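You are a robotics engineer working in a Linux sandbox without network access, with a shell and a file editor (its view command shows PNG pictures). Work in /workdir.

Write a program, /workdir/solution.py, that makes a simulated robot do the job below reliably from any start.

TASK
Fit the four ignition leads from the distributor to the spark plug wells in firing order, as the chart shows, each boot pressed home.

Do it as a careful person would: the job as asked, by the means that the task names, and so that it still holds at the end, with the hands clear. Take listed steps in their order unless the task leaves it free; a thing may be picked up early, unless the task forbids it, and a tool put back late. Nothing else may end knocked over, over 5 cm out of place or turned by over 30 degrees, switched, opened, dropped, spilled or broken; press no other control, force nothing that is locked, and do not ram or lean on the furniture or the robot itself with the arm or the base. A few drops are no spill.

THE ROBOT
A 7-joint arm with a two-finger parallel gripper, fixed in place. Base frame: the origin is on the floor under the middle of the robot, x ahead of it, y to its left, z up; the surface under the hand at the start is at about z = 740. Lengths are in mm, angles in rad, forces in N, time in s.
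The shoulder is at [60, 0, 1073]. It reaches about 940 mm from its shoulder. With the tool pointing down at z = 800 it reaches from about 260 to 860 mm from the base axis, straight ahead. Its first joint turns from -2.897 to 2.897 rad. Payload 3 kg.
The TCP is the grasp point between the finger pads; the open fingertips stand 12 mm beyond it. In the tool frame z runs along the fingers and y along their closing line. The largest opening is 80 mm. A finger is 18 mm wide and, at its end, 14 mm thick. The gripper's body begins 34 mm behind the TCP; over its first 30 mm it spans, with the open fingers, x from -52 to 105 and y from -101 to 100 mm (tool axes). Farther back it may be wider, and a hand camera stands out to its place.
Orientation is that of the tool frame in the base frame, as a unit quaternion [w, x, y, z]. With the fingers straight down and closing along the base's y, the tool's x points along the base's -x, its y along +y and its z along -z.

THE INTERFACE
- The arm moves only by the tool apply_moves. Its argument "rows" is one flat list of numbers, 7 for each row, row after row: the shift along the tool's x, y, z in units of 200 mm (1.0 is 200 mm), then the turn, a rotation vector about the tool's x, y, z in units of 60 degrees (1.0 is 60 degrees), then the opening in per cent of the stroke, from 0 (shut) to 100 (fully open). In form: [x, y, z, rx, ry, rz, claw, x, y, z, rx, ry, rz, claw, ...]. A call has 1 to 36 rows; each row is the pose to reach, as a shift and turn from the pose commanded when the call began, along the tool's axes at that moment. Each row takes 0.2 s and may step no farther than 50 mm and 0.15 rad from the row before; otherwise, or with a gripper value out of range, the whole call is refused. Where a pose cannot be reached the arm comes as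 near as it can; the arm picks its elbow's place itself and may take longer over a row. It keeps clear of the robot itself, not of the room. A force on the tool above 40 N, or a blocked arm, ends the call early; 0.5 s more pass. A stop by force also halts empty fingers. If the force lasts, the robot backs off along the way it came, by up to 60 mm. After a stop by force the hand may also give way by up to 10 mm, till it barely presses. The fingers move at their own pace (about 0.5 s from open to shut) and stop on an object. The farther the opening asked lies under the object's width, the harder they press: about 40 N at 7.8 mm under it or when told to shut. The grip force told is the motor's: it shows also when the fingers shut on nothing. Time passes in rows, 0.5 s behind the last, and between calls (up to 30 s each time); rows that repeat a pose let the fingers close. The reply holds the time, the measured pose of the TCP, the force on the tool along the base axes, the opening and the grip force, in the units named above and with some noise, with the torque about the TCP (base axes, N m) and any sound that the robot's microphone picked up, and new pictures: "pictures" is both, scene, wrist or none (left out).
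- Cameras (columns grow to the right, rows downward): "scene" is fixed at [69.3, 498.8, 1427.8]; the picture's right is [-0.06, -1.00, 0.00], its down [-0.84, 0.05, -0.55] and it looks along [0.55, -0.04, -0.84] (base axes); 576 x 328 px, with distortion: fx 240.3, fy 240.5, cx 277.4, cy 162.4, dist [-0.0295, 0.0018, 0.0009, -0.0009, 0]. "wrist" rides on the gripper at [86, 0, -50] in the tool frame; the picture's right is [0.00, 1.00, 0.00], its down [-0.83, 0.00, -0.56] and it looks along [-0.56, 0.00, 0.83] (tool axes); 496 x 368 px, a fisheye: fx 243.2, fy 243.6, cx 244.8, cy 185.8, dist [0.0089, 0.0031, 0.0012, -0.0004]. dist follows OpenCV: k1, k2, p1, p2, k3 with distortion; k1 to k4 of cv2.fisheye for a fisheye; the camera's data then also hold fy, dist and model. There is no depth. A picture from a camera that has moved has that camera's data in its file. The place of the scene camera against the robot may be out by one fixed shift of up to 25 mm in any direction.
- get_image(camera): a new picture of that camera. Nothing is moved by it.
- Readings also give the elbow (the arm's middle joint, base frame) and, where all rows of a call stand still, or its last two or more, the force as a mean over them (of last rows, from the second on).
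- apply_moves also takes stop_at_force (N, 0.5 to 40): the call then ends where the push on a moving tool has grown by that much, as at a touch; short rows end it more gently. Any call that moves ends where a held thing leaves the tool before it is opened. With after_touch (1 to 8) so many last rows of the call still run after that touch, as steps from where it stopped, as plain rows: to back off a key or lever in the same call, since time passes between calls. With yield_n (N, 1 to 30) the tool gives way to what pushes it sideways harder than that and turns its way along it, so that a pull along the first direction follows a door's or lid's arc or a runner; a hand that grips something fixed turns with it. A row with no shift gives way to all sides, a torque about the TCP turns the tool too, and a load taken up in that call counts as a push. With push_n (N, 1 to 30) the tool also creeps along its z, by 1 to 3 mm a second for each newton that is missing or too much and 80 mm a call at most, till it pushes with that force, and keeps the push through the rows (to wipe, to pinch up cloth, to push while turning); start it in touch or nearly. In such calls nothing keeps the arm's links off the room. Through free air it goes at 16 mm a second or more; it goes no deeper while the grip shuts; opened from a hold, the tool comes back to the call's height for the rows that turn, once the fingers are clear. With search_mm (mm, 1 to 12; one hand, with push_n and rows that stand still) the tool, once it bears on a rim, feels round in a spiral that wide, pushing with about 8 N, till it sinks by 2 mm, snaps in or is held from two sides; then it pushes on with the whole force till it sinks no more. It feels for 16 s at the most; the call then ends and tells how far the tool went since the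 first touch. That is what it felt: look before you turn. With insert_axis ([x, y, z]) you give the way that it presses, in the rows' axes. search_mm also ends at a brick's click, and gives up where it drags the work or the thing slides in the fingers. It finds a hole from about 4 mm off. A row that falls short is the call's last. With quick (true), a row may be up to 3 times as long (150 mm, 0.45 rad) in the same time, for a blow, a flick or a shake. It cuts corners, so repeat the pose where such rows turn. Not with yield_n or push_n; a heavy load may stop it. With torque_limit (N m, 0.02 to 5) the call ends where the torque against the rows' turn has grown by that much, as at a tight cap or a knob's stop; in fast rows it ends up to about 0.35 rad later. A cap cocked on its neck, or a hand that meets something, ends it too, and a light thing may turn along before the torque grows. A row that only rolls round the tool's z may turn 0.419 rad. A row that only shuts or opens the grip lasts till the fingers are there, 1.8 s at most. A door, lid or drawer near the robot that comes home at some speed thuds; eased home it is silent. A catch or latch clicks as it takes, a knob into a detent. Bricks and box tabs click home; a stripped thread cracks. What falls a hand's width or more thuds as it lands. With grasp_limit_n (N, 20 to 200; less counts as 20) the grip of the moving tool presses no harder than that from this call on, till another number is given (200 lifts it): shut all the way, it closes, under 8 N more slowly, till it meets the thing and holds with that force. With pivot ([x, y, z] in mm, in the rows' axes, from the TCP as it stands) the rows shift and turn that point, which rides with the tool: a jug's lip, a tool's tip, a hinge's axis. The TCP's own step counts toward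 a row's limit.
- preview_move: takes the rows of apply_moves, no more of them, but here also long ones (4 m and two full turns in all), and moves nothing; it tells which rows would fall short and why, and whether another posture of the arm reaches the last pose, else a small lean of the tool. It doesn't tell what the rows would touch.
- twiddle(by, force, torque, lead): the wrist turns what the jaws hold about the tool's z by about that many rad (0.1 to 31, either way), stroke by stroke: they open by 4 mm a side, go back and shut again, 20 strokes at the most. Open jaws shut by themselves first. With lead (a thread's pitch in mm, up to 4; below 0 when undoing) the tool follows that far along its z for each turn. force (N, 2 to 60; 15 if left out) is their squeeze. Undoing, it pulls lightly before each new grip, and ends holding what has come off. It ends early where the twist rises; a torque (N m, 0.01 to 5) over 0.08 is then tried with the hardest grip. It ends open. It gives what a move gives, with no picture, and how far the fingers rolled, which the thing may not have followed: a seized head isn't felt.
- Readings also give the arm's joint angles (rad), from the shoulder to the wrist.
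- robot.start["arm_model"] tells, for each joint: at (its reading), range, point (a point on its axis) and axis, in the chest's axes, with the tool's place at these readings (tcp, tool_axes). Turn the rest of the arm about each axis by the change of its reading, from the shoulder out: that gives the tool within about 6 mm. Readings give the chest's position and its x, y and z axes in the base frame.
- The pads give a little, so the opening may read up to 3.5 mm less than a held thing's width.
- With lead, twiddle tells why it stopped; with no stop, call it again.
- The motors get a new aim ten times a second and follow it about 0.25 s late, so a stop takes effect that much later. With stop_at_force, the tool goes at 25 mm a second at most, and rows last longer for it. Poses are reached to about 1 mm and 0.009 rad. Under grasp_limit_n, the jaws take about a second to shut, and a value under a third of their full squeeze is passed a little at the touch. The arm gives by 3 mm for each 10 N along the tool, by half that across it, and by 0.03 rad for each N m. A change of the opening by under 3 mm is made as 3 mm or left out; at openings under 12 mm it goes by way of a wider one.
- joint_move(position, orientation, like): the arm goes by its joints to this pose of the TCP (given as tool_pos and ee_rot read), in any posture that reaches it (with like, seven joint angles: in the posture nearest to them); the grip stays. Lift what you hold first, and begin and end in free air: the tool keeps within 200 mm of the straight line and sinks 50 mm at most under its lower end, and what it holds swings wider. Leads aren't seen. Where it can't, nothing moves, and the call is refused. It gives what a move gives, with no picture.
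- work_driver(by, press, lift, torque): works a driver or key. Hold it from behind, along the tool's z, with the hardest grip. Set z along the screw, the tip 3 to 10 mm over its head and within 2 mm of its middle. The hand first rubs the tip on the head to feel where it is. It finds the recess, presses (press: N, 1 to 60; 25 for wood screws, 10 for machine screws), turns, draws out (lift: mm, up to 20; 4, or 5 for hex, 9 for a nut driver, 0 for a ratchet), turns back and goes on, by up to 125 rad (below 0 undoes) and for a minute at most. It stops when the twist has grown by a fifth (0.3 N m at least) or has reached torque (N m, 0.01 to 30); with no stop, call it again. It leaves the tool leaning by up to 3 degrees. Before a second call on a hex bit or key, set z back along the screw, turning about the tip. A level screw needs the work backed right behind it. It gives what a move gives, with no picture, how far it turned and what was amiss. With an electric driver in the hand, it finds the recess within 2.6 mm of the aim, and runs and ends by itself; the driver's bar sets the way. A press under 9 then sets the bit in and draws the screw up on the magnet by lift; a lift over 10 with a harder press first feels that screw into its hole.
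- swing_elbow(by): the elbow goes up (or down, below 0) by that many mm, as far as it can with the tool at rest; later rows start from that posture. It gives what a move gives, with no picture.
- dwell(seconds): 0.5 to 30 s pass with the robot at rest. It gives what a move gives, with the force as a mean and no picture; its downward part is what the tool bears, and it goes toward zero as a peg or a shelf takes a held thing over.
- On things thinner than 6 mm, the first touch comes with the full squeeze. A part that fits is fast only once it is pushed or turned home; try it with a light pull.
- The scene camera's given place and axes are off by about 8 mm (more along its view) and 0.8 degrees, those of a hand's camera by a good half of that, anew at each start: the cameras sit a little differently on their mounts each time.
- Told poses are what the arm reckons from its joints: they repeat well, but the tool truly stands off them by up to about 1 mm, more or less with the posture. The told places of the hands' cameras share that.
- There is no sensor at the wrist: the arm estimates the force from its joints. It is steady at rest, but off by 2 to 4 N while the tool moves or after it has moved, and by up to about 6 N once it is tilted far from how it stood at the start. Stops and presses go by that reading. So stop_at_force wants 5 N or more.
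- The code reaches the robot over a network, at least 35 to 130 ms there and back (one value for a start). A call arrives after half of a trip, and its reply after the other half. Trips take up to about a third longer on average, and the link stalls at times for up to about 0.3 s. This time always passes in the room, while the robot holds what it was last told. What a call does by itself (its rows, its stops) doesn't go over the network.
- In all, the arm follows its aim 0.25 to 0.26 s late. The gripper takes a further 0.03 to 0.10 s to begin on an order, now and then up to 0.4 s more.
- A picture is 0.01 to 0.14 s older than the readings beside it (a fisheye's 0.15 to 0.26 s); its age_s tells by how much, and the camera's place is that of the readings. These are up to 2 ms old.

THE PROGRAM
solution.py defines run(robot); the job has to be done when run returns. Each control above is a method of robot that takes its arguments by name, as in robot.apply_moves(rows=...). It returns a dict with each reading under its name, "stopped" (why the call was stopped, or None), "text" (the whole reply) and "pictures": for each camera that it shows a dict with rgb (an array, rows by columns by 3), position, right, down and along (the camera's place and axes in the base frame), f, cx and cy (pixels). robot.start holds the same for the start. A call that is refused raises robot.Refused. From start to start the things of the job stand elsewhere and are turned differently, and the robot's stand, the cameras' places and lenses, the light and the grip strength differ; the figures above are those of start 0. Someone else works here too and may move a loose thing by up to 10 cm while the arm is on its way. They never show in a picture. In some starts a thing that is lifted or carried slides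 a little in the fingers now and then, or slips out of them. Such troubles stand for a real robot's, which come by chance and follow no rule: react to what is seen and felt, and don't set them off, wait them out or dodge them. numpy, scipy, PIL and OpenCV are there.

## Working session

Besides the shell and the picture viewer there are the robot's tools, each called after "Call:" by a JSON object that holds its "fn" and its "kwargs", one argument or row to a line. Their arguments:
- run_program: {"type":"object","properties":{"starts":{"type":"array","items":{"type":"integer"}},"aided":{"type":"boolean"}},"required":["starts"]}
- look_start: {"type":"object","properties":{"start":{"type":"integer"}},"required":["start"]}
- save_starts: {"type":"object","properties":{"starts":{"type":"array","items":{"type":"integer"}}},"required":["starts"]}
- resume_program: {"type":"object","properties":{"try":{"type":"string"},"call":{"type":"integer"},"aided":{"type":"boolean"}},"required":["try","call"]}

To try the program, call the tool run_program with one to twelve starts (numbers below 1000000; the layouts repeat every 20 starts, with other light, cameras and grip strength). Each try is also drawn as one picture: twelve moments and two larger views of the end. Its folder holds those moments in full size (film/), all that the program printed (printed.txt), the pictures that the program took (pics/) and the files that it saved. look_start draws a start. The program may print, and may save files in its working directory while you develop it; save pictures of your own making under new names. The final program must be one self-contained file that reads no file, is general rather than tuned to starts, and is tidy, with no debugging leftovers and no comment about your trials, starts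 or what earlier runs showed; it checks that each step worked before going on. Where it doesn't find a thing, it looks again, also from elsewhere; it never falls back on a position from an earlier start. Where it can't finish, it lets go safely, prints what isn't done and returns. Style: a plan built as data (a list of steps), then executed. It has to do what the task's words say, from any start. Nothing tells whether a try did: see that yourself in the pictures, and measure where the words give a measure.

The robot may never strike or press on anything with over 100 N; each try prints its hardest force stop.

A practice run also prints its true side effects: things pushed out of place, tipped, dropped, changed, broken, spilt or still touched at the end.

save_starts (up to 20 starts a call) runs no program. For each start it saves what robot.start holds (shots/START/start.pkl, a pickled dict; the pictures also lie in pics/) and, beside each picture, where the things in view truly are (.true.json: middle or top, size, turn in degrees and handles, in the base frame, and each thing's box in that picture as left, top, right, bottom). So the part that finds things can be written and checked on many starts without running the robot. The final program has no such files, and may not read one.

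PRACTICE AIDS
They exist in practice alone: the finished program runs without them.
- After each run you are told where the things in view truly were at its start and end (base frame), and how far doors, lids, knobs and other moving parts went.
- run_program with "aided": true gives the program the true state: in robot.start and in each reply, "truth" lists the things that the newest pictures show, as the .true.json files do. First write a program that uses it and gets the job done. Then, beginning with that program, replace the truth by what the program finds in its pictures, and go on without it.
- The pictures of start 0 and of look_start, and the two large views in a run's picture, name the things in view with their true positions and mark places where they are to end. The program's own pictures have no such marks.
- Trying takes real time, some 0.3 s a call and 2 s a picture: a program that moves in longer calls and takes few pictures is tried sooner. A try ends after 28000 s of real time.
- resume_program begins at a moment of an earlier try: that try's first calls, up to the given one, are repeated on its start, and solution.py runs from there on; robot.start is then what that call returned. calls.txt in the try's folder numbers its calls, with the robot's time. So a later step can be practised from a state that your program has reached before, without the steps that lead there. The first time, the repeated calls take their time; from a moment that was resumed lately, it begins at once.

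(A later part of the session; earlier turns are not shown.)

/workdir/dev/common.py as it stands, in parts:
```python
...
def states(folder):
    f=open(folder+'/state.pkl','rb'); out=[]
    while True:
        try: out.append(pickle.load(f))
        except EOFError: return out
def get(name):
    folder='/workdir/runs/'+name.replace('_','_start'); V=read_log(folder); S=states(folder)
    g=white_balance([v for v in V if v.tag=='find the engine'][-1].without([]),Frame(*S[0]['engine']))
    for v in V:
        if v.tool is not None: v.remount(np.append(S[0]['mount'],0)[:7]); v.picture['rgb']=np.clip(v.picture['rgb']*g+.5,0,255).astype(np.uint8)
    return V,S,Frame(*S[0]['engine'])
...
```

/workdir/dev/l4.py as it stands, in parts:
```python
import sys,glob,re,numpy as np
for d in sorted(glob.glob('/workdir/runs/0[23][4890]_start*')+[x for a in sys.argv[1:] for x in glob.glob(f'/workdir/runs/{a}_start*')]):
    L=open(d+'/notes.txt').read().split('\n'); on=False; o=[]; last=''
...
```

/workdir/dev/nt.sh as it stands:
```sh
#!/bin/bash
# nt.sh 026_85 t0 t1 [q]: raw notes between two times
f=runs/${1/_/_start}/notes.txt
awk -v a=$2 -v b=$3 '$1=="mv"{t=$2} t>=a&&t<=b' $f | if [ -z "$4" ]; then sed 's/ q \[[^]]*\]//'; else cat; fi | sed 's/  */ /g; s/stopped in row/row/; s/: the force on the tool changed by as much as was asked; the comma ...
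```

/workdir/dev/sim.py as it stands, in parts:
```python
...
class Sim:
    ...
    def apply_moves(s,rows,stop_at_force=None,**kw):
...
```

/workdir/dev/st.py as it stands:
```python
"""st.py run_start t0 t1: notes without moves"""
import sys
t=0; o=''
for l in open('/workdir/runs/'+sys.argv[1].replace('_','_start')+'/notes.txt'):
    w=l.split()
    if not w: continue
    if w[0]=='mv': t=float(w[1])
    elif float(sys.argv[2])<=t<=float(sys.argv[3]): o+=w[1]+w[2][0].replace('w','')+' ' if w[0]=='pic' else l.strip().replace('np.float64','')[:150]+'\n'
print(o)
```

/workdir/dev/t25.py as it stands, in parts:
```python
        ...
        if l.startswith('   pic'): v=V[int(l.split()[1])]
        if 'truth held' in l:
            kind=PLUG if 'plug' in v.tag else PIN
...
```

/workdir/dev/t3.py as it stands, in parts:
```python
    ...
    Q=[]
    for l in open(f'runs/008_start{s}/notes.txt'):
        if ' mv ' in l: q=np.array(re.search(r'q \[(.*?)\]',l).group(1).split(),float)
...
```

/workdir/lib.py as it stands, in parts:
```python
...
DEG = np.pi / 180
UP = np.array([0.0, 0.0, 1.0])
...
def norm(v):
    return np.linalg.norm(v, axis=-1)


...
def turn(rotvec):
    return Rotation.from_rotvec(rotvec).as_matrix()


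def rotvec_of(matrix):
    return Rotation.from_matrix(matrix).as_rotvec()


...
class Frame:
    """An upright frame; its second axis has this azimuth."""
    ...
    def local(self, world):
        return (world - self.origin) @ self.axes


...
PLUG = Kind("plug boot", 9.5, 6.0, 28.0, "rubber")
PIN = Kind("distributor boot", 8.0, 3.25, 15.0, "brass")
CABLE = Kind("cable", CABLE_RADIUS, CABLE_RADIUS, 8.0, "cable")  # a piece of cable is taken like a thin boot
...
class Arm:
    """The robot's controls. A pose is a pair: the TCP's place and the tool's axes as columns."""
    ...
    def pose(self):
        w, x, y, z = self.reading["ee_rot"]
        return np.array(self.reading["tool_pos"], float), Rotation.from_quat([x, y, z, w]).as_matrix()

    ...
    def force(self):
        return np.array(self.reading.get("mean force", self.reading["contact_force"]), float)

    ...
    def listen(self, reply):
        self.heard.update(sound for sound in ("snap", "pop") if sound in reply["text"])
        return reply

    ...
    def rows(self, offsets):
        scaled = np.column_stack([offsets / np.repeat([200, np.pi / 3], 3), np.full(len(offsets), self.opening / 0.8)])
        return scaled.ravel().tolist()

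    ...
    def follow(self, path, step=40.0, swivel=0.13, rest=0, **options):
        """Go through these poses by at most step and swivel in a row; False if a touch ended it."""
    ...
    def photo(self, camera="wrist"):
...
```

```bash
cd /workdir && cat > dev/l6.py <<'E'
import sys,glob,re,pickle,numpy as np
from common import *
for d in sorted(x for a in sys.argv[2:] for x in glob.glob(f'/workdir/runs/{a}_start*')):
    o=[]; on=False; m=None
    for l in open(d+'/notes.txt'):
        s=l.strip()
        if s.startswith('STEP'): on=sys.argv[1] in s; D='distr' in s
        if not on: continue
        if s.startswith('move'): m=re.match(r'move cost (\d+)\S+ alpha (\S+) \[.*?\] (\[.*?\]) h(\S+).*-> (\[.*?\]) h(\S+)',s)
        if s.startswith('landing'): o.append(f'P c{m[1]} a{m[2]} h{m[6]}')
        if D and s.startswith('truth held'): o.append(f'D c{m[1]} a{m[2]} {m[3]} h{m[4]}>h{m[6]}')
    S=states(d); E=Frame(*S[0]['engine']); C=E.local(S[0]['chart'][0]); k=['first','second','third','fourth'].index(sys.argv[1])
    W=[x for x in S if x['tag']=='watch' and len(x['leads'])>k and abs(E.local(x['leads'][k][0].get('distributor boot',[np.zeros(3)])[0])[2]-26.4)<2]
    top=E.local(W[0]['leads'][k][1][22]).round() if W else None
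    print(d[-12:].replace('start',''),'base',E.local(np.array([60,0,0]))[:2].round(),'chart',C[:2].round(),' | '.join(o),'mid',top)
E
cd dev; python l6.py second 029 030; cd ..; grep -h "wall" runs/0[23][4890]_*/notes.txt | python -c "
import sys,re,numpy as np
R=[(l.split()[1],[float(x) for x in re.findall(r'-?\d+\.\d*',l)]) for l in sys.stdin]
y=np.array([r[1][1] for r in R if r[0]=='True']); print(len(y),np.percentile(y,[0,50,90,99]),np.sort(y)[-12:],sum(r[0]=='False' for r in R))"
```

```text
029_120 base [  50. -463.] chart [-86. 232.] P c21 a40 h15 | P c45 a-70 h157 | D c16 a50 [89, -23, 35] h110>h-143 mid [-56.  -3. 154.]
029_121 base [ 156. -562.] chart [-79. 272.] P c17 a-70 h165 | D c55 a40 [93, -12, 34] h10>h-82 mid [ 49. 136.  10.]
029_123 base [  97. -563.] chart [ 36. 226.] P c100 a40 h-0 | D c33 a40 [65, 13, 33] h133>h-135 mid [-18. -10. 177.]
029_124 base [  49. -613.] chart [-97. 201.] P c20 a-70 h157 | D c60 a40 [81, -24, 34] h-15>h-60 mid [ 46. 139.  21.]
029_127 base [  48. -463.] chart [-71. 204.] P c20 a40 h14 | P c50 a-70 h149 | D c16 a50 [75, -29, 34] h-2>h-98 mid [ 85.  59. 135.]
029_129 base [  69. -463.] chart [-36. 227.] P c14 a40 h15 | D c12 a50 [88, 16, 34] h132>h-135 mid [-21.   7. 183.]
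029_131 base [ 154. -613.] chart [ -2. 244.] P c12 a45 h8 | D c52 a40 [91, 0, 35] h-4>h-82 mid [-76.  75.  22.]
029_132 base [ 106. -612.] chart [ 47. 282.] P c12 a45 h8 | D c52 a40 [90, -5, 36] h-4>h-82 mid [-72.  94.  28.]
029_134 base [  51. -563.] chart [114. 227.] P c21 a-70 h157 | D c35 a40 [84, -24, 35] h15>h-135 mid [  5.  27. 193.]
029_135 base [  55. -513.] chart [-34. 246.] P c20 a-70 h158 | D c15 a50 [85, -21, 35] h103>h-150 mid [-16.  20. 184.]
029_137 base [   2. -513.] chart [ 51. 246.] P c12 a45 h7 | D c17 a50 [92, 11, 34] h131>h-150 mid [ -5.  26. 190.]
029_139 base [ 150. -513.] chart [ 10. 247.] P c15 a-70 h172 | D c25 a40 [92, -8, 33] h139>h-150 | D c38 a40 [103, -14, 32] h68>h-165 mid [ -3.  21. 190.]
030_140 base [  53. -464.] chart [-86. 232.] P c20 a41 h15 | D c16 a50 [90, 15, 35] h132>h-142 mid [-14.  18. 188.]
030_141 base [ 150. -563.] chart [-77. 268.] P c16 a-70 h165 | D c79 a50 [87, -20, 34] h109>h-83 mid [ 74.  90. 158.]
030_142 base [   6. -495.] chart [-89. 219.] P c12 a45 h7 | D c13 a50 [89, 6, 34] h109>h-135 mid [-12.  13. 187.]
030_144 base [  53. -613.] chart [-96. 200.] P c21 a-70 h158 | D c81 a40 [85, -10, 34] h150>h-105 mid [ 65.  83. 170.]
030_145 base [ 150. -513.] chart [ 45. 247.] P c12 a45 h15 | D c25 a50 [86, 6, 34] h105>h-128 mid [ -1.  25. 194.]
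030_146 base [  62. -495.] chart [ 94. 233.] P c12 a45 h8 | D c18 a50 [93, 10, 34] h141>h-135 mid [-23.  13. 182.]
030_147 base [  49. -463.] chart [-69. 202.] P c21 a40 h22 | D c14 a50 [92, 14, 33] h131>h-128 mid [  3.  21. 193.]
030_148 base [  54. -462.] chart [-104.  227.] P c21 a40 h23 | D c14 a50 [88, 18, 34] h130>h-142 mid [-16.  14. 187.]
030_150 base [  49. -512.] chart [-69. 208.] P c22 a-70 h157 | D c23 a50 [85, -23, 34] h96>h-135 mid [ -7.  25. 189.]
030_151 base [ 155. -612.] chart [ -7. 244.] P c35 a45 h38 | D c76 a-75 [83, 8, 30] h-110>h105 mid [  1.  12. 191.]
030_152 base [ 103. -612.] chart [ 46. 280.] P c18 a-70 h165 | D c80 a50 [84, -18, 34] h102>h-83 mid [ 78.  89. 156.]
030_153 base [ 162. -444.] chart [ 89. 255.] P c16 a40 h15 | D c14 a50 [87, 31, 35] h143>h-150 | D c139 a40 [122, 9, 21] h-22>h-157 mid [101. 117. 112.]
392 [-0.16    0.37    0.8     1.1224] [0.97 0.98 0.99 1.02 1.02 1.06 1.06 1.09 1.45 2.27 3.01 4.22] 9
```

```bash
cd /workdir && dev/nt.sh 030_147 1040 1130 | grep -v "pic \|found" | sed 's/ q \[[^]]*\]//' | cut -c1-170 | tail -52; python dev/st.py 030_147 1130 1483 | grep "press\|move\|stand" | cut -c1-150
```

```text
 mv 1041.70 [ 566.6 102.7 1115.8] err [ 1.32 -0.15 0.5 ] F [-0.8 -1.8 -2.2] w 11.90 
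 mv 1045.40 [ 567.9 102.6 1300.8] err [-1.2 -0.7 -0.4] F [-1.8 -2.4 -1. ] w 11.90 
 move cost 29.43 alpha -70 [-15.1 0. 13.1] [-58, -99, 490] h165 t[0, 0] -> [-43, -7, 19] h165 t[0, 70]
 mv 1047.80 [ 400.8 268.1 1328.6] err [-0.27 0.05 0.37] F [-1.1 -0.4 0.3] w 11.90 
 mv 1049.90 [ 240.9 334.1 1300.8] err [ 0.04 -0.6 -0.1 ] F [-1. -3.1 -1.4] w 11.90 
 landing [ 8. -16. 0.]
 mv 1057.80 [316.2 389. 865.3] err [-33.7 -4.4 107.9] F [-2. 0.5 -0.7] w 11.90 
 mv 1061.80 [316.2 389. 865.3] err [-0.36 0.41 -0.12] F [-1.8 0.1 1. ] w 17.80 
 truth held est-true [ 0.94 -0.06 0.52] tilt 0.41 1 yaw -59.00
 mv 1064.60 [316.2 389. 848.3] err [-0.36 -0.29 6.78] F [-0.3 -2.4 0. ] w 17.80 row 11 touch 
 try [ 0.02 -0.19 -2.15]
 mv 1067.60 [315.6 388.6 847.9] err [0.74 0.66 0.5 ] F [-1.4 -0.7 1.5] w 17.80 
 try [ 0.23 -0.32 -9. ]
 mv 1069.20 [319.3 384.1 848.4] err [-2.91 4.89 -0.09] F [-1.3 1.6 -0.4] w 17.80 row 5 touch 
 wall True [-0.12 0.31 -0.03] [-0.49 -2.04 -0.16]
 mv 1070.10 [316.3 389.3 848.4] err [ 0.1 -0.4 -0.1] F [-1.8 1.3 -0.4] w 17.80 
 mv 1075.80 [316.3 388.7 818.9] err [ 0.1 0.9 16.4] F [-2.1 2.1 -0.2] w 17.80 row 26 touch 
 press [0.82 0.82 6.37] 6 [-2.1 2.1 -0.2]
 mv 1080.50 [316.5 388.4 818.9] err [ 0. 1.4 15.3] F [-2.2 -0.5 -2.5] w 17.80 row 21 touch 
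 press [1.04 0.9 5.29] 6 [-2.2 -0.5 -2.5]
 mv 1081.90 [316.5 389.8 834.2] err [ 0. -0.2 0.2] F [-2.2 -1.9 -0.4] w 23.80 
 mv 1082.70 [316.2 389. 834.6] err [ 0.24 0.41 -0.23] F [-1.2 -2.8 -0.5] w 23.80 
 mv 1084.00 [316.4 389.4 834.4] err [-0.2 -0.3 -0.1] F [-1.5 -2.8 -0.6] w 17.80 
 mv 1089.40 [317. 388.9 819.3] err [-0.4 0.5 13.9] F [-1.8 -1.5 2.9] w 17.80 row 24 touch 
 press [0.68 0.67 4.01] 6 [-1.8 -1.5 2.9]
 mv 1091.20 [316.6 389.4 833.2] err [-0.1 -0.3 0.1] F [-0.4 -0.6 0.9] w 23.80 
 mv 1092.00 [316.2 389. 834.3] err [ 0.84 0.71 -0.92] F [ 0.5 -1.8 2.1] w 23.40 
 mv 1093.40 [317. 389.7 833.4] err [-0.1 -0.1 0.1] F [ 0.1 -1.7 2.4] w 17.80 
 mv 1100.40 [317.2 388.4 819.3] err [ 0.4 1.7 11.3] F [-2.4 -2.8 0. ] w 17.50 row 32 touch 
 press [1.05 0.63 1.07] 6 [-2.4 -2.8 0. ]
 mv 1102.00 [317.6 390.1 830.6] err [-0.1 -0.2 0.2] F [-0.9 0.2 1.3] w 23.40 
 mv 1102.90 [316.2 389. 834.3] err [-0.16 0.71 -0.92] F [-1. -1.4 -0.7] w 23.40 
 mv 1104.30 [316. 389.7 833.4] err [ 0.2 -0.3 0. ] F [-0.8 -2.3 0.3] w 17.50 
 mv 1111.40 [317.1 388.7 819.3] err [-0.4 1.5 12.4] F [-1.8 -1.2 0.6] w 17.50 row 33 touch 
 press [0.84 0.98 2.44] 6 [-1.8 -1.2 0.6]
 mv 1112.80 [316.7 390.2 831.7] err [ 0.2 0.2 -0.5] F [-1.3 -2.4 0.7] w 24.40 
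 mv 1113.80 [316.2 389. 834.3] err [-0.06 -0.09 -0.52] F [-0.5 -1. 0.2] w 24.40 
 mv 1115.20 [316.1 388.9 833.8] err [ 0.1 -0.2 0.1] F [-0.9 -1. 0.2] w 17.50 
 mv 1116.60 [316.2 388.7 833.9] err [ 0. -0.1 0.1] F [-1.1 -1.6 -0. ] w 27.40 
 mv 1128.40 [ 288.9 372.9 1115.8] err [ 0.1 0.5 -29.4] F [-2.1 -2.8 -0.5] w 27.40 
100 101 102 103 104 105 106 107 standout plug boot 5.75 4.62
move cost 64.93 alpha -40 [-10.7   0.   15.8] [-43, -1, 25] h120 t[0, 40] -> [-43, -1, 19] h120 t[0, 40] q [ 1.05 -0.29  0.    2.26  0.    1.16 -1.83]
108 press [0.2 0.4 5.4] 6 [-0.9 -3.4  0.4]
press [0.64 0.04 4.68] 6 [ 0.5 -4.5  0.8]
press [0.32 0.04 4.81] 6 [-3.7 -6.   2.8]
press [ 0.73 -0.05  2.49] 6 [-1.9 -4.   2.9]
press [0.03 0.38 3.9 ] 6 [-2.8 -4.3  3.3]
111 112 113 114 115 116 117 118 standout plug boot 5.25 3.73
move cost 101.31 alpha -40 [-10.7   0.   15.8] [-43, -1, 24] h112 t[0, 40] -> [-43, -1, 19] h112 t[0, 40] q [ 1.05 -0.27  0.    2.25  0.    1.16 -1.7 
119 press [0.37 0.14 4.93] 6 [ 0.  -1.3  0. ]
press [0.61 0.1  4.56] 6 [-2.6 -3.7  2.1]
press [-0.3   0.4   3.66] 6 [-1.1 -2.7  3.2]
press [-0.95  0.12  3.13] 6 [-1.3 -2.8  3.2]
press [1.07 0.12 3.79] 6 [-1.  -4.6  3.3]
122 123 124 125 126 127 128 129 standout plug boot 5.75 4.87
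move cost 112.83 alpha -75 [-16.5   0.   12. ] [-44, -7, 25] h157 t[0, 75] -> [-44, -7, 19] h157 t[0, 75] q [ 1.85 -0.49 -0.72  2.32 -0.33  1.22 -2.22
130 press [-0.09  0.13  0.55] 7 [-3.6 -3.5  2.5]
```

```bash
cd /workdir && python dev/st.py 030_151 1151 1330 | cut -c1-170 | head -70; python dev/st.py 030_151 0 35 | cut -c1-200 | head
```

```text
STEP seat the third lead's plug boot 0 1151.40
131 132 133 134 135 found plug boot [ 280.5 -133.6  -61.5] [-0.28 -0.96 -0.  ] 0.64
found plug boot [258.7  32.3 -65.7] [ 0.02 -1.   -0.09] 0.64
found distributor boot [308.9  33.7 -67. ] [ 0.1  -0.99 -0.1 ] 0.63
found distributor boot [ 384.9 -151.7  -60.3] [ 0.09 -0.99  0.06] 0.61
pairs [(172, (-0.05)), (94, (0.34)), (48, (0.09)), (233, (-0.11))]
136 137 138 139 found plug boot [258.   32.7 -66.1] [ 0.04 -1.   -0.07] 0.65
found distributor boot [306.   33.7 -67.4] [ 0.05 -1.   -0.06] 0.60
found plug boot [ 280.3 -132.7  -61.8] [-0.29 -0.96 -0.01] 0.58
found plug boot [18.  87.9 41.8] [ 0.74  0.4  -0.54] 0.57
pairs [(47, (0.18)), (179, (-0.16))]
loose []
TROUBLE no loose lead is in sight
140 141s STEP seat the third lead's plug boot 1 1190.20
142 143 144 145 146 found plug boot [ 280.4 -132.9  -62. ] [-0.29 -0.96  0.  ] 0.64
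found plug boot [259.2  31.8 -62.6] [ 0.01 -1.    0.03] 0.64
found distributor boot [ 387.  -153.   -67.7] [ 0.15 -0.98 -0.13] 0.62
found distributor boot [307.2  32.8 -61.3] [ 0.03 -1.    0.09] 0.62
pairs [(94, (0.38)), (172, (-0.05)), (228, (-0.03)), (47, (0.06))]
147 148 149 150 found plug boot [259.6  33.2 -66.6] [ 0.07 -1.   -0.06] 0.66
found distributor boot [12.5 41.9 -9.3] [ 0.63 -0.52  0.57] 0.60
found plug boot [ 281.  -133.   -66.1] [-0.26 -0.96 -0.09] 0.60
found plug boot [ 1.6 67.6 88.4] [ 0.17 -0.76  0.63] 0.59
found plug boot [-0.3 73.1 71. ] [ 0.63 -0.26  0.73] 0.58
found distributor boot [-32.7 117.   36.3] [-0.87  0.31 -0.38] 0.58
found distributor boot [ 386.4 -151.8  -67.2] [ 0.13 -0.99 -0.1 ] 0.56
pairs [(277, (-0.1)), (289, (-0.1)), (234, (-0.16)), (93, (0.23)), (110, (-0.1)), (20, (-0.07)), (87, (-0.0)), (27, (0.0))]
loose []
TROUBLE no loose lead is in sight
151 152s STEP seat the third lead's plug boot 2 1235.60
153 154 155 156 157 found distributor boot [307.1  30.3 -60.1] [ 0.05 -0.99  0.09] 0.68
found plug boot [258.6  28.4 -61.5] [ 0.01 -1.   -0.02] 0.68
found plug boot [ 280.  -133.   -61.3] [-0.29 -0.96  0.03] 0.64
found distributor boot [ 385.6 -154.3  -62.3] [ 0.12 -0.99  0.03] 0.62
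pairs [(50, (0.03)), (229, (-0.1)), (155, (-0.07)), (94, (0.37))]
158 159 160 161 found distributor boot [306.8  30.7 -60.9] [ 0.05 -1.    0.04] 0.63
found plug boot [ 279.8 -133.3  -60.9] [-0.29 -0.96  0.02] 0.59
found plug boot [-1.6 79.2 53. ] [ 0.88 -0.03 -0.48] 0.57
found distributor boot [ 385.5 -153.8  -67.1] [ 0.11 -0.99 -0.09] 0.57
pairs [(170, (-0.05)), (94, (0.29))]
loose []
TROUBLE no loose lead is in sight
162 163s STEP seat the third lead's plug boot 3 1287.70
164 165 166 167 168 found plug boot [258.6  31.4 -65.3] [ 0.02 -0.99 -0.12] 0.79
found plug boot [ 280.9 -132.7  -65.7] [-0.26 -0.96 -0.12] 0.78
found distributor boot [306.5  31.1 -61.8] [ 0.03 -0.99  0.1 ] 0.75
found distributor boot [ 387.  -152.9  -66.9] [ 0.16 -0.98 -0.1 ] 0.71
pairs [(49, (0.26)), (234, (-0.08)), (172, (-0.04)), (94, (0.49))]
loose ['pd-1', 'pd-1']
choices [(4, 0), (49, 0)]
169 
STEP find the engine 0 0.00
0 1s 2 engine 0.85
STEP measure the wells and towers 0 5.40
3 4 5 6 7 8 9 calibrate 49 rms 0.38 max 0.87 mount [-5.05 -2.07 -7.98  1.01  0.27  1.46  4.07] z [385.6 540.8 808.3]
chart [ -7.3 244.1 -70. ] -4.00 0.68
STEP read the chart 0 31.50
```

```bash
cd /workdir && cat dev/mkres.py dev/x_res.py | cut -c1-260; cat build.py; cat dev/common.py | cut -c1-200; cat dev/v1.py dev/v3.py | cut -c1-240; head -3 runs/030_start147/calls.txt
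```

```text
"""mkres.py 024_67 t first_step last_step [extra.py]: builds a solution.py that resumes at the step which began at time t"""
import sys,subprocess,re; sys.path.insert(0,'/workdir/dev')
from rp import *
name,t,first,last=sys.argv[1],float(sys.argv[2]),int(sys.argv[3]),int(sys.argv[4])
d='/workdir/runs/'+name.replace('_','_start')
V=read_log(d); n=sum(v.t<=t for v in V)
S=[s for s in states(name) if s['n']>n and s['tag']=='watch'][0]
def plain(x):
    if isinstance(x,np.ndarray): return x.round(4).tolist()
    if isinstance(x,dict): return {k:plain(v) for k,v in x.items()}
    if isinstance(x,(list,tuple)): return [plain(v) for v in x]
    return float(x) if isinstance(x,np.floating) else x
open('/workdir/tmp/st.py','w').write(f'STATE={plain(S)}\nFIRST,LAST={first},{last}\n')
subprocess.run(['python','build.py','dev','tmp/st.py','dev/x_res.py',*sys.argv[5:]],cwd='/workdir')
print([l.strip() for l in open(d+'/calls.txt') if abs(float(l.split()[1])-t)<2.5])
def restored(robot, S):
    robot.start["pictures"]=robot.get_image(camera="scene")["pictures"]
    job=Job(robot); room=job.room; A=np.array
    room.place(Frame(A(S['engine'][0]),S['engine'][1]),Frame(A(S['chart'][0]),S['chart'][1]))
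    room.sockets=room.engine.world(np.concatenate([WELLS,TOWERS])); job.arm.mount=A(S['mount'])
    for n,t in enumerate(FITTING_ORDER):
        room.seats[n,PLUG]=Boot(PLUG,room.sockets[(1,3,4,2)[t]-1],-UP); room.seats[n,PIN]=Boot(PIN,room.sockets[4+t],-UP)
    for B,line in S['leads']:
        lead=Lead({k:Boot(k,*A(B[k.name])) for nm in B for k in(PLUG,PIN) if k.name==nm},A(line)); num=None
        for k,b in list(lead.boots.items()):
            for n in range(4):
                if norm(room.seats[n,k].shoulder-b.shoulder)<2.5: lead.boots[k]=room.seats[n,k]=b; num=n
        if num is None: room.loose.append(lead)
        else: room.fitted[num]=lead
    room.off_table=room.engine.world(np.concatenate([lattice(span(-720,720,16),(-230,330),[-70]),lattice((-600,600),span(-400,400,16),[-70])]))
    job.arm.opening=job.arm.width
    return job
def run(robot):
    job=restored(robot,STATE)
    for view in job.scout.look_round([((0, 40, 0), (0, -20, 350))]): job.arm.gains=white_balance(view,job.room.engine)
    for step in make_plan(job)[2+FIRST:3+LAST]:
        print(step.goal,job.attempt(step))
ATTEMPTS=5
"""python build.py [dev|final] [extra files...]: joins src/ into solution.py (or lib.py for offline use)"""
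import sys,glob,re
mode=sys.argv[1]; extra=sys.argv[2:]
text=''.join(open(f).read() for f in sorted(glob.glob('/workdir/src/*.py')))
if mode=='final':
    text=''.join(l for l in text.splitlines(True) if not l.rstrip().endswith('# DEV'))
else:
    text+='\n'+open('/workdir/dev/hooks.py').read()+''.join('\n'+open(f).read() for f in extra)
open('/workdir/lib.py' if mode=='lib' else '/workdir/solution.py','w').write(text.rstrip()+'\n')
import sys; sys.path.insert(0,'/workdir')
from lib import *
import lib,tools,pickle,glob,time
from functools import cache
def states(folder):
    f=open(folder+'/state.pkl','rb'); out=[]
    while True:
        try: out.append(pickle.load(f))
        except EOFError: return out
def get(name):
    folder='/workdir/runs/'+name.replace('_','_start'); V=read_log(folder); S=states(folder)
    g=white_balance([v for v in V if v.tag=='find the engine'][-1].without([]),Frame(*S[0]['engine']))
    for v in V:
        if v.tool is not None: v.remount(np.append(S[0]['mount'],0)[:7]); v.picture['rgb']=np.clip(v.picture['rgb']*g+.5,0,255).astype(np.uint8)
    return V,S,Frame(*S[0]['engine'])
def quiet(): lib.note=lambda *a:None
def truth_of(views,boot):
    T=[t for v in views if v.truth for t in v.truth if ('spark' if boot.kind is PLUG else 'distributor') in t['name']]
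    c=boot.at(-3 if boot.kind is PLUG else -9.5); t=min(T,key=lambda t:norm(c-t['centre']))
    return c-t['centre'],t
def draw(view,boots,scale=4,size=60,gamma=0.6,lines=()):
    c=view.project(boots[0].at(-5)); im=np.asarray(view.picture['rgb'])
    M=np.array([[scale,0,scale*(size-c[0])],[0,scale,scale*(size-c[1])]]); o=cv2.warpAffine(im,M,(2*size*scale,)*2,flags=cv2.INTER_CUBIC)
    o=(255*(o/255.)**gamma).astype(np.uint8)
    for b,col in zip(boots,((255,255,0),(0,255,255),(255,0,255),(0,255,0))*4):
        P,_,u=outline(b,view)
        for p in view.project(P[u>0])@M[:,:2].T+M[:,2]: cv2.circle(o,tuple(np.round(p).astype(int)),1,col,-1)
    for l in lines:
        for p in view.project(l)@M[:,:2].T+M[:,2]: cv2.circle(o,tuple(np.round(p).astype(int)),1,(255,255,255),-1)
    return o
import sys; sys.path.insert(0,'/workdir')
from lib import *
import tools
ims=[]
for a in sys.argv[1:]:
    if '_' in a: V=read_log('runs/'+a.replace('_','_start')); name=a
    else:
        im=np.asarray(V[int(a)].picture['rgb']).copy()
        im=(255*(im/255.)**0.75).astype(np.uint8)
        im=cv2.resize(im,(496,368),interpolation=cv2.INTER_CUBIC); cv2.putText(im,f'{name}:{a}',(3,14),0,0.5,(255,255,0)); ims.append(im)
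tools.save('v.png',tools.tile(ims,3))
"""v3.py run pics...: like v1 but scene pictures are cropped round the engine"""
import sys; sys.path.insert(0,'/workdir')
from lib import *
import tools
ims=[]
for a in sys.argv[1:]:
    if '_' in a:
        d='runs/'+a.replace('_','_start'); V=read_log(d); name=a; E=pickle.load(open(d+'/state.pkl','rb'))['engine']
    else:
        v=V[int(a)]; im=np.asarray(v.picture['rgb']).copy()
        im=(255*(im/255.)**0.75).astype(np.uint8)
        if im.shape[1]>500:
            p=v.picture; dd=np.array(E[0])+[0,0,110]+60*level(E[1])*0-p['position']; z=dd@p['along']; c=np.array([p['cx']+p['f']*(dd@p['right'])/z,p['cy']+p['f']*(dd@p['down'])/z])
            s=2.6; im=cv2.warpAffine(im,np.array([[s,0,248-s*c[0]],[0,s,200-s*c[1]]]),(496,368),flags=cv2.INTER_CUBIC)
        cv2.putText(im,f'{name}:{a}',(3,14),0,0.5,(255,255,0)); ims.append(im)
tools.save('v.png',tools.tile(ims,3))
1 0.1 s get_image
2 0.3 s get_image
3 2.9 s joint_move
```

```bash
cd /workdir && awk '$2>1068 && $2<1076' runs/030_start147/calls.txt; awk '$2>1150 && $2<1156' runs/030_start151/calls.txt; cat > dev/x_p1.py <<'E'
def run(robot):
    robot.start["pictures"]=robot.get_image(camera="scene")["pictures"]
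    arm=Arm(robot); arm.opening=0; p0,A=arm.pose
    def z():
        T=[t for t in robot.get_image(camera="wrist")['truth'] if 'spark plug boot' in t['name']]
        t=min(T,key=lambda t:norm(arm.pose[0]-t['centre'])); return t['centre'],t.get('tilt')
    for d in (4,8,11,13,14,15,16,17,18,19,20,21,22,23,24,25,26,27,28):
        ok=arm.follow([(p0-d*UP,A)],step=2)
        print(d,(arm.pose[0]-p0).round(1),arm.force.round(1),np.round(arm.reading['moment'],2),arm.heard['snap'],ok,z() if d%3==0 else '')
        if arm.heard['snap'] or not ok: break
    print(z())
E
python build.py dev dev/x_p1.py
```

```text
452 1069.2 s apply_moves
453 1070.1 s apply_moves
454 1075.8 s apply_moves
455 1151.4 s apply_moves
```

Call:
{"fn": "resume_program", "kwargs": {
  "try": "030_start147",
  "call": 453,
  "aided": true
}}

```text
start 147: the program ran to its end; ended at 1077 s after 10 calls; force stops 1, the hardest at 45 N; side effects: ht lead c boot is still touched; ht lead c cap is still touched; ht lead b is still touched; picture: runs/031_start147/film.png
truly, at the start (base frame, mm): ignition lead middle [176.0, 742.0, 744.0]; spark plug boot middle [87.0, 668.0, 749.0], turned -39.0 degrees; distributor boot middle [127.0, 644.0, 748.0], turned -39.0 degrees; ignition lead middle [209.0, 456.0, 790.0]; spark plug boot middle [119.0, 433.0, 750.0], turned -56.0 degrees; distributor boot middle [150.0, 398.0, 748.0], turned -58.0 degrees; ignition lead middle [484.0, 199.0, 744.0]; spark plug boot middle [400.0, 116.0, 749.0], turned -20.0 degrees; distributor boot middle [445.0, 107.0, 748.0], turned -20.0 degrees; ignition lead middle [677.0, 119.0, 744.0]; spark plug boot middle [567.0, 84.0, 749.0], turned -61.0 degrees; distributor boot middle [595.0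, 47.0, 748.0], turned -61.0 degrees
truly, at the end (base frame, mm): ignition lead middle [419.0, 330.0, 920.0]; spark plug boot middle [437.0, 277.0, 813.0], turned 107.0 degrees; distributor boot middle [406.0, 342.0, 828.0], turned 115.0 degrees; ignition lead middle [346.0, 397.0, 852.0]; spark plug boot middle [263.0, 451.0, 813.0], turned 18.0 degrees; distributor boot middle [433.0, 419.0, 846.0], turned -2.0 degrees; ignition lead middle [354.0, 352.0, 926.0]; spark plug boot middle [321.0, 393.0, 819.0], turned -59.0 degrees; distributor boot middle [322.0, 351.0, 834.0], turned -62.0 degrees; ignition lead middle [377.0, 391.0, 933.0]; spark plug boot middle [379.0, 335.0, 813.0], turned -24.0 degrees; distributor boot middle [405.0, 448.0, 846.0], turned 77.0 degrees; firing order chart middle [503.0, 631.0, 873.0], turned -39.0 degrees
4 [-0.1  0.3 -1.5] [-2.2 -1.4  8.7] [-0.02 -0.41 -0.33] 0 True 
8 [-0.2  0.1 -7.5] [-1.9  0.2 10.9] [-0.02 -0.17 -0.28] 0 True 
11 [-0.2  0.  -8.9] [-1.2 -1.2 16.2] [-0.04 -0.13 -0.31] 0 True 
13 [ -0.3   0.  -10. ] [-4.  -2.1 24. ] [ 0.07 -0.44 -0.34] 0 True 
14 [ -0.3   0.1 -12. ] [-4.2 -3.  30.6] [ 0.   -0.59 -0.35] 0 True 
15 [ -0.4  -0.1 -13.2] [-5.6 -4.2 36.7] [-0.06 -0.62 -0.48] 0 True ([321.0, 393.0, 819.0], 1)
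16 [ -0.5  -0.1 -13.2] [-3.2 -2.7  2.7] [-0.12 -0.06 -0.58] 0 False 
([321.0, 393.0, 819.0], 1)
```

```bash
cd /workdir && cat > dev/x_p1.py <<'E'
def run(robot):
    robot.start["pictures"]=robot.get_image(camera="scene")["pictures"]
    arm=Arm(robot); arm.opening=0; p0,A=arm.pose
    def z():
        T=[t for t in robot.get_image(camera="wrist")['truth'] if 'spark plug boot' in t['name']]
        t=min(T,key=lambda t:norm(arm.pose[0]-t['centre'])); return t['centre'],t.get('tilt')
    def rep(tag): print(tag,(arm.pose[0]-p0).round(1),(rotvec_of(arm.pose[1]@A.T)/DEG).round(1),arm.force.round(1),np.round(arm.reading['moment'],2),arm.heard['snap'],(arm.reading['stopped'] or '')[:100],z())
    arm.follow([(p0-12*UP,A)],step=2,rest=3); rep('12')
    arm.follow([(p0-15*UP,A)],step=1,rest=15); rep('15 hold')
    arm.follow([(p0-11*UP,A)],step=2,rest=3); rep('11')
    for kw in (dict(push_n=30),dict(push_n=30,yield_n=2),dict(push_n=30,search_mm=2)):
        if arm.heard['snap']: break
        try:
            arm.reading=arm.listen(robot.apply_moves(rows=arm.rows(np.zeros((15,6))),insert_axis=(-UP@arm.pose[1]).tolist(),**kw)); rep(str(kw))
        except robot.Refused as e: print(kw,e)
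        arm.follow([(p0-11*UP,A)],step=2,rest=3)
    arm.photo(); arm.photo('scene')
E
python build.py dev dev/x_p1.py; cd dev; python - <<'E'
from common import *
S=states('/workdir/runs/030_start147')[-1]
for b,l in S['leads']: print({k:v[0].round(2) for k,v in b.items()})
E
```

```text
{'plug boot': array([263.74, 450.35, 810.89]), 'distributor boot': array([434.56, 419.04, 837.32])}
{'plug boot': array([380.57, 334.58, 810.82]), 'distributor boot': array([406.13, 447.31, 837.18])}
{'plug boot': array([438.88, 277.02, 811.02]), 'distributor boot': array([434.4 , 475.8 , 837.06])}
{'plug boot': array([322.39, 392.59, 810.69]), 'distributor boot': array([462.92, 447.51, 837.21])}
```

Call:
{"fn": "resume_program", "kwargs": {
  "try": "030_start147",
  "call": 453,
  "aided": true
}}

```text
start 147: the program ran to its end; ended at 1107 s after 18 calls; force stops 0; side effects: ht lead c boot is still touched; ht lead b is still touched; picture: runs/032_start147/film.png
truly, at the start (base frame, mm): ignition lead middle [176.0, 742.0, 744.0]; spark plug boot middle [87.0, 668.0, 749.0], turned -39.0 degrees; distributor boot middle [127.0, 644.0, 748.0], turned -39.0 degrees; ignition lead middle [209.0, 456.0, 790.0]; spark plug boot middle [119.0, 433.0, 750.0], turned -56.0 degrees; distributor boot middle [150.0, 398.0, 748.0], turned -58.0 degrees; ignition lead middle [484.0, 199.0, 744.0]; spark plug boot middle [400.0, 116.0, 749.0], turned -20.0 degrees; distributor boot middle [445.0, 107.0, 748.0], turned -20.0 degrees; ignition lead middle [677.0, 119.0, 744.0]; spark plug boot middle [567.0, 84.0, 749.0], turned -61.0 degrees; distributor boot middle [595.0, 47.0, 748.0], turned -61.0 degrees
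truly, at the end (base frame, mm): ignition lead middle [419.0, 330.0, 920.0]; spark plug boot middle [437.0, 277.0, 813.0], turned 107.0 degrees; distributor boot middle [406.0, 342.0, 828.0], turned 115.0 degrees; ignition lead middle [346.0, 397.0, 852.0]; spark plug boot middle [263.0, 451.0, 813.0], turned 18.0 degrees; distributor boot middle [433.0, 419.0, 846.0], turned -4.0 degrees; ignition lead middle [356.0, 353.0, 925.0]; spark plug boot middle [321.0, 393.0, 818.0], turned -53.0 degrees; distributor boot middle [322.0, 351.0, 834.0], turned -57.0 degrees; ignition lead middle [378.0, 391.0, 934.0]; spark plug boot middle [379.0, 335.0, 813.0], turned -24.0 degrees; distributor boot middle [405.0, 448.0, 846.0], turned 76.0 degrees; firing order chart middle [503.0, 631.0, 873.0], turned -39.0 degrees
12 [-0.3  0.2 -7.8] [-0.1 -0.1  0. ] [-2.1 -2.2 13.8] [-0.23 -0.12 -0.18] 0  ([322.0, 394.0, 824.0], 2)
15 hold [ -0.2   0.  -11.3] [ 0.2 -0.5  0.1] [-4.9 -4.2 25.1] [ 0.07 -0.44 -0.31] 0  ([321.0, 393.0, 821.0], 1)
11 [ -0.2   0.  -11.6] [ 0.3 -0.4 -0. ] [-4.9 -3.6 23.4] [ 0.08 -0.49 -0.34] 0  ([321.0, 393.0, 820.0], 1)
{'push_n': 30} [ -0.1   0.  -13.2] [ 0.2 -0.3 -0.1] [-5.4 -4.8 29. ] [ 0.04 -0.5  -0.35] 0  ([321.0, 393.0, 819.0], 1)
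{'push_n': 30, 'yield_n': 2} [ -0.2  -0.2 -13.5] [ 0.4 -0.1 -0.2] [-2.  -1.3 29.2] [-0.03 -0.57 -0.41] 0  ([321.0, 393.0, 818.0], 1)
{'push_n': 30, 'search_mm': 2} [ -1.5  -0.4 -13.4] [-1.4  2.  -0.2] [-0.2  0.7  9. ] [ 0.23 -0.4  -0.26] 0  ([321.0, 393.0, 818.0], 1)
```

```bash
cd /workdir && cat > dev/x_p1.py <<'E'
def run(robot):
    robot.start["pictures"]=robot.get_image(camera="scene")["pictures"]
    arm=Arm(robot); arm.opening=0; p0,A=arm.pose
    def z():
        T=[t for t in robot.get_image(camera="wrist")['truth'] if 'spark plug boot' in t['name']]
        t=min(T,key=lambda t:norm(arm.pose[0]-t['centre'])); return t['centre'],t.get('tilt'),t.get('yaw')
    def rep(tag): print(tag,(arm.pose[0]-p0).round(1),(rotvec_of(arm.pose[1]@A.T)/DEG).round(1),arm.force.round(1),np.round(arm.reading['moment'],2),arm.heard['snap'],(arm.reading['stopped'] or '')[:60],z())
    def push():
        arm.reading=arm.listen(robot.apply_moves(rows=arm.rows(np.zeros((10,6))),insert_axis=(-UP@arm.pose[1]).tolist(),push_n=30,yield_n=2)); rep('push')
    c=np.array([322.39,392.59,810.69])
    arm.follow([(p0-12*UP,A)],step=2,rest=3); push(); arm.photo(); arm.photo('scene')
    for ang in (-10,-10,20,10):
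        p,B=arm.pose; R=turn(ang*DEG*UP); arm.follow([(c+R@(p-c),R@B)],swivel=0.04,rest=2); rep(f'twist {ang}'); push()
        if arm.heard['snap']: break
    arm.photo(); arm.photo('scene')
E
python build.py dev dev/x_p1.py
```

```text
(no output)
```

Call:
{"fn": "resume_program", "kwargs": {
  "try": "030_start147",
  "call": 453,
  "aided": true
}}

```text
start 147: the program ran to its end; ended at 1094 s after 24 calls; force stops 0; side effects: ht lead c boot is still touched; ht lead c cap is still touched; ht lead b is still touched; picture: runs/033_start147/film.png
truly, at the start (base frame, mm): ignition lead middle [176.0, 742.0, 744.0]; spark plug boot middle [87.0, 668.0, 749.0], turned -39.0 degrees; distributor boot middle [127.0, 644.0, 748.0], turned -39.0 degrees; ignition lead middle [209.0, 456.0, 790.0]; spark plug boot middle [119.0, 433.0, 750.0], turned -56.0 degrees; distributor boot middle [150.0, 398.0, 748.0], turned -58.0 degrees; ignition lead middle [484.0, 199.0, 744.0]; spark plug boot middle [400.0, 116.0, 749.0], turned -20.0 degrees; distributor boot middle [445.0, 107.0, 748.0], turned -20.0 degrees; ignition lead middle [677.0, 119.0, 744.0]; spark plug boot middle [567.0, 84.0, 749.0], turned -61.0 degrees; distributor boot middle [595.0, 47.0, 748.0], turned -61.0 degrees
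truly, at the end (base frame, mm): ignition lead middle [419.0, 330.0, 920.0]; spark plug boot middle [437.0, 277.0, 813.0], turned 107.0 degrees; distributor boot middle [406.0, 342.0, 828.0], turned 115.0 degrees; ignition lead middle [346.0, 396.0, 851.0]; spark plug boot middle [263.0, 451.0, 813.0], turned 5.0 degrees; distributor boot middle [433.0, 419.0, 846.0], turned -3.0 degrees; ignition lead middle [363.0, 355.0, 922.0]; spark plug boot middle [321.0, 393.0, 818.0], turned -38.0 degrees; distributor boot middle [327.0, 350.0, 833.0], turned -47.0 degrees; ignition lead middle [381.0, 391.0, 934.0]; spark plug boot middle [379.0, 335.0, 813.0], turned -24.0 degrees; distributor boot middle [405.0, 448.0, 846.0], turned 77.0 degrees; firing order chart middle [503.0, 631.0, 873.0], turned -39.0 degrees
push [ -0.9  -0.5 -13.6] [ 1.2 -1.4 -0.6] [-2.3 -2.7 25.5] [ 0.04 -0.16 -0.17] 0  ([321.0, 393.0, 819.0], 0, -60.0)
twist -10 [ -1.3   0.2 -13.8] [ 1.5 -1.5 -9.6] [-0.8 -4.1 28.4] [ 0.15 -0.35  0.38] 0  ([321.0, 393.0, 818.0], 1, -68.0)
push [ -1.6   0.  -14. ] [  1.6  -1.5 -10. ] [-1.5 -0.7 29.5] [ 0.25 -0.35  0.23] 0  ([321.0, 393.0, 818.0], 1, -69.0)
twist -10 [ -7.6  -0.9 -16. ] [  2.   -0.2 -14.5] [-5.2 -6.5 27.9] [1.51 0.64 3.53] 0  ([321.0, 393.0, 818.0], 2, -62.0)
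push [ -8.   -0.8 -16.1] [  2.1  -0.2 -15.1] [-3.  -1.3 28.5] [1.24 0.31 3.1 ] 0  ([321.0, 393.0, 818.0], 2, -61.0)
twist 20 [ -5.4  -3.4 -16.4] [ 1.3 -1.1 -0.6] [-9.6  9.8 23.6] [ 0.11 -0.2  -0.48] 0  ([321.0, 393.0, 818.0], 1, -48.0)
push [ -5.8  -2.7 -17.1] [ 0.7 -2.6 -1.3] [-3.8  1.7 28.9] [ 0.07 -0.32 -0.47] 0  ([321.0, 393.0, 818.0], 1, -48.0)
twist 10 [ -4.8  -4.7 -17.4] [ 1.3 -2.9  8.5] [-1.9  1.3 26.8] [ 0.42 -0.23 -0.33] 0  ([321.0, 393.0, 818.0], 0, -38.0)
push [ -4.7  -4.3 -17.6] [ 0.9 -2.9  8.5] [-1.5 -0.3 29.5] [ 0.32 -0.36 -0.29] 0  ([321.0, 393.0, 818.0], 1, -38.0)
```

```bash
cd /workdir && python - <<'E'
s=open('dev/x_p1.py').read()
s=s[:s.index("    for ang in")]+'''    p,B=arm.pose; R=turn(-6*DEG*UP); arm.follow([(c+R@(p-c),R@B)],swivel=0.04,rest=2); push()
    for k in range(8):
        p,B=arm.pose; ok=arm.follow([(p-0.6*UP,B)],rest=3); rep(f'down {k}')
        if arm.heard['snap'] or not ok: break
    for step in (1,2,3):
        if arm.heard['snap']: break
        p,B=arm.pose; ok=arm.follow([(p-16*UP,B)],step=step); rep(f'ram {step}')
'''
open('dev/x_p1.py','w').write(s)
E
python build.py dev dev/x_p1.py; dev/nt.sh 030_147 1450 1483 | sed 's/ q \[[^]]*\]//' | cut -c1-170 | tail -12
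```

```text
 mv 1453.90 [286.3 377.7 869.6] err [-1.04 0.14 0.28] F [-1. -0.8 2.7] w 36.00 
 mv 1456.00 [286.3 377.7 839.6] err [ 0.16 -0.46 0.18] F [ 0.8 -0.2 4.2] w 36.30 
 mv 1457.40 [286.5 377.2 839.8] err [-0.1 0.1 -0.4] F [ 0.2 -0.3 3. ] w 26.40 
 mv 1459.80 [315.6 389.8 835.4] err [-0.25 -0.3 0.16] F [-3. -2.6 0.4] w 26.10 
 pic 130 wrist
 mv 1461.80 [315.4 389.5 835.6] err [ 0. -0.2 0.2] F [-3. -2. 2.7] w 17.80 
 mv 1468.80 [315.9 389.5 820. ] err [-0.8 0.4 10.6] F [-3.6 -3.5 2.5] w 17.80 row 32 touch HEARD snap
 press [-0.09 0.13 0.55] 7 [-3.6 -3.5 2.5]
 mv 1470.10 [315.1 389.9 830.6] err [-0.3 -0.2 0.3] F [-2.2 -3. 1.9] w 26.70 
 mv 1482.10 [ 285.4 377.7 1115.8] err [ 0.5 -0. -31.4] F [-0.3 -2.3 -0.5] w 26.70 
```

Call:
{"fn": "resume_program", "kwargs": {
  "try": "030_start147",
  "call": 453,
  "aided": true
}}

```text
start 147: the program ran to its end; ended at 1092 s after 23 calls; force stops 4, the hardest at 45 N; side effects: ht lead c boot is still touched; ht lead b is still touched; picture: runs/034_start147/film.png
truly, at the start (base frame, mm): ignition lead middle [176.0, 742.0, 744.0]; spark plug boot middle [87.0, 668.0, 749.0], turned -39.0 degrees; distributor boot middle [127.0, 644.0, 748.0], turned -39.0 degrees; ignition lead middle [209.0, 456.0, 790.0]; spark plug boot middle [119.0, 433.0, 750.0], turned -56.0 degrees; distributor boot middle [150.0, 398.0, 748.0], turned -58.0 degrees; ignition lead middle [484.0, 199.0, 744.0]; spark plug boot middle [400.0, 116.0, 749.0], turned -20.0 degrees; distributor boot middle [445.0, 107.0, 748.0], turned -20.0 degrees; ignition lead middle [677.0, 119.0, 744.0]; spark plug boot middle [567.0, 84.0, 749.0], turned -61.0 degrees; distributor boot middle [595.0, 47.0, 748.0],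 turned -61.0 degrees
truly, at the end (base frame, mm): ignition lead middle [419.0, 330.0, 920.0]; spark plug boot middle [437.0, 277.0, 813.0], turned 107.0 degrees; distributor boot middle [406.0, 342.0, 828.0], turned 115.0 degrees; ignition lead middle [347.0, 397.0, 851.0]; spark plug boot middle [263.0, 451.0, 813.0], turned 18.0 degrees; distributor boot middle [433.0, 419.0, 846.0], turned -3.0 degrees; ignition lead middle [354.0, 351.0, 926.0]; spark plug boot middle [321.0, 393.0, 818.0], turned -65.0 degrees; distributor boot middle [322.0, 350.0, 834.0], turned -62.0 degrees; ignition lead middle [377.0, 391.0, 934.0]; spark plug boot middle [379.0, 335.0, 813.0], turned -24.0 degrees; distributor boot middle [405.0, 448.0, 846.0], turned 77.0 degrees; firing order chart middle [503.0, 631.0, 873.0], turned -39.0 degrees
push [ -0.7  -0.4 -13.6] [ 1.1 -1.3 -0.2] [-2.4 -2.7 25.4] [ 0.07 -0.32 -0.21] 0  ([321.0, 393.0, 819.0], 1, -59.0)
push [ -1.    0.1 -13.8] [ 1.1 -1.4 -6.1] [-2.8 -2.7 29.2] [ 0.12 -0.4  -0.3 ] 0  ([321.0, 393.0, 818.0], 1, -65.0)
down 0 [ -1.    0.1 -13.9] [ 1.2 -1.6 -6.1] [-3.  -3.2 32.6] [ 0.08 -0.4  -0.29] 0  ([321.0, 393.0, 818.0], 1, -65.0)
down 1 [ -1.1   0.1 -14. ] [ 1.2 -1.7 -6.2] [-3.2 -3.9 36.1] [ 0.03 -0.4  -0.26] 0  ([321.0, 393.0, 818.0], 1, -65.0)
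down 2 [ -1.1   0.1 -14. ] [ 1.2 -1.7 -6.2] [-3.1 -3.9 36.4] [ 0.03 -0.4  -0.29] 0  ([321.0, 393.0, 818.0], 1, -65.0)
down 3 [ -1.1   0.1 -13.7] [ 1.1 -1.7 -6.1] [-3.4 -4.9 40.6] [ 0.05 -0.25 -0.35] 0 stopped in row 3: the force on the tool passed its limit at  ([321.0, 393.0, 818.0], 1, -65.0)
ram 1 [ -0.7   0.5 -14.1] [ 1.9 -2.8 -6.4] [-3.8 -3.2  4.2] [-0.09 -0.27 -0.53] 0 stopped in row 14: the force on the tool passed its limit at ([321.0, 393.0, 818.0], 1, -65.0)
ram 2 [ -0.4   0.8 -14.6] [ 2.5 -3.8 -6.6] [-1.7 -2.5  4.3] [-0.08 -0.28 -0.52] 0 stopped in row 9: the force on the tool passed its limit at  ([321.0, 393.0, 818.0], 1, -65.0)
ram 3 [ -0.4   0.9 -15.6] [ 3.  -4.7 -6.8] [-1.6 -2.6  3.4] [-0.2  -0.22 -0.38] 0 stopped in row 6: the force on the tool passed its limit at  ([321.0, 393.0, 818.0], 1, -65.0)
```

```bash
cd /workdir && cp runs/030_start147/state.pkl runs/033_start147/ && python dev/v3.py 033_147 0 1 2; python dev/st.py 030_147 150 402 | grep "move\|free\|land\|cost" | cut -c1-170; cd dev; python - <<'E'
from common import *
S=[s for s in states('/workdir/runs/030_start147') if s['tag']=='watch']; E=Frame(*S[0]['engine'])
for s in S:
    L=E.local(s['leads'][0][1]); i=norm(L-[-41,0,0]).argmin(); print(s['n'],L[[11,22,33]].round().tolist(),L[i].round())
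E
```

```text
move cost 4.93 alpha 45 [ 8.3  0.  18.6] [-324, -75, -53] h114 t[0, 45] -> [-324, -75, 305] h114 t[0, 0] q [ 1.87  0.65 -0.09  1.87 -0.64  1.19 -0.58]
29 move cost 5.67 alpha 45 [ 9.   0.  18.6] [-91, -110, 490] h22 t[0, 0] -> [-121, -7, 20] h22 t[0, -45] q [-0.82  0.78  2.46  1.95 -0.48  1.82  0.5 ]
landing [-76.  20.   0.]
free [(0.7)] [-89.  13.   1.] True
truth free est-true [ 0.68 -0.81  0.9 ] tilt 24.96 25 yaw 13.00
NB costs 42.78 inf
move cost 42.78 alpha 40 [10.7  0.  15.8] [-94, 28, 31] h-107 t[23, -53] -> [18, 99, 46] h-128 t[0, -40] q [-0.38  0.74  1.81  1.98 -0.73  1.42 -3.56]
37 [[-97.0, -16.0, 112.0], [-20.0, -22.0, 128.0], [-39.0, 36.0, 88.0]] [-93.  33.  45.]
56 [[-82.0, -16.0, 100.0], [-1.0, -28.0, 89.0], [40.0, 43.0, 87.0]] [-123.   -0.   36.]
75 [[-84.0, -16.0, 101.0], [-4.0, -29.0, 89.0], [38.0, 43.0, 88.0]] [-123.   -0.   34.]
108 [[-72.0, -19.0, 39.0], [-11.0, 9.0, 4.0], [37.0, 47.0, 62.0]] [-40.  -4.   1.]
119 [[-78.0, -14.0, 35.0], [-12.0, 4.0, 6.0], [37.0, 42.0, 61.0]] [-41.  -6.  -1.]
130 [[-77.0, -23.0, 51.0], [6.0, -17.0, 33.0], [43.0, 44.0, 71.0]] [-40. -29.  40.]
137 [[-77.0, -22.0, 46.0], [6.0, -18.0, 35.0], [43.0, 44.0, 72.0]] [-48. -28.  37.]
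144 [[-64.0, -25.0, 46.0], [17.0, -12.0, 37.0], [43.0, 54.0, 80.0]] [-48. -30.  45.]
```

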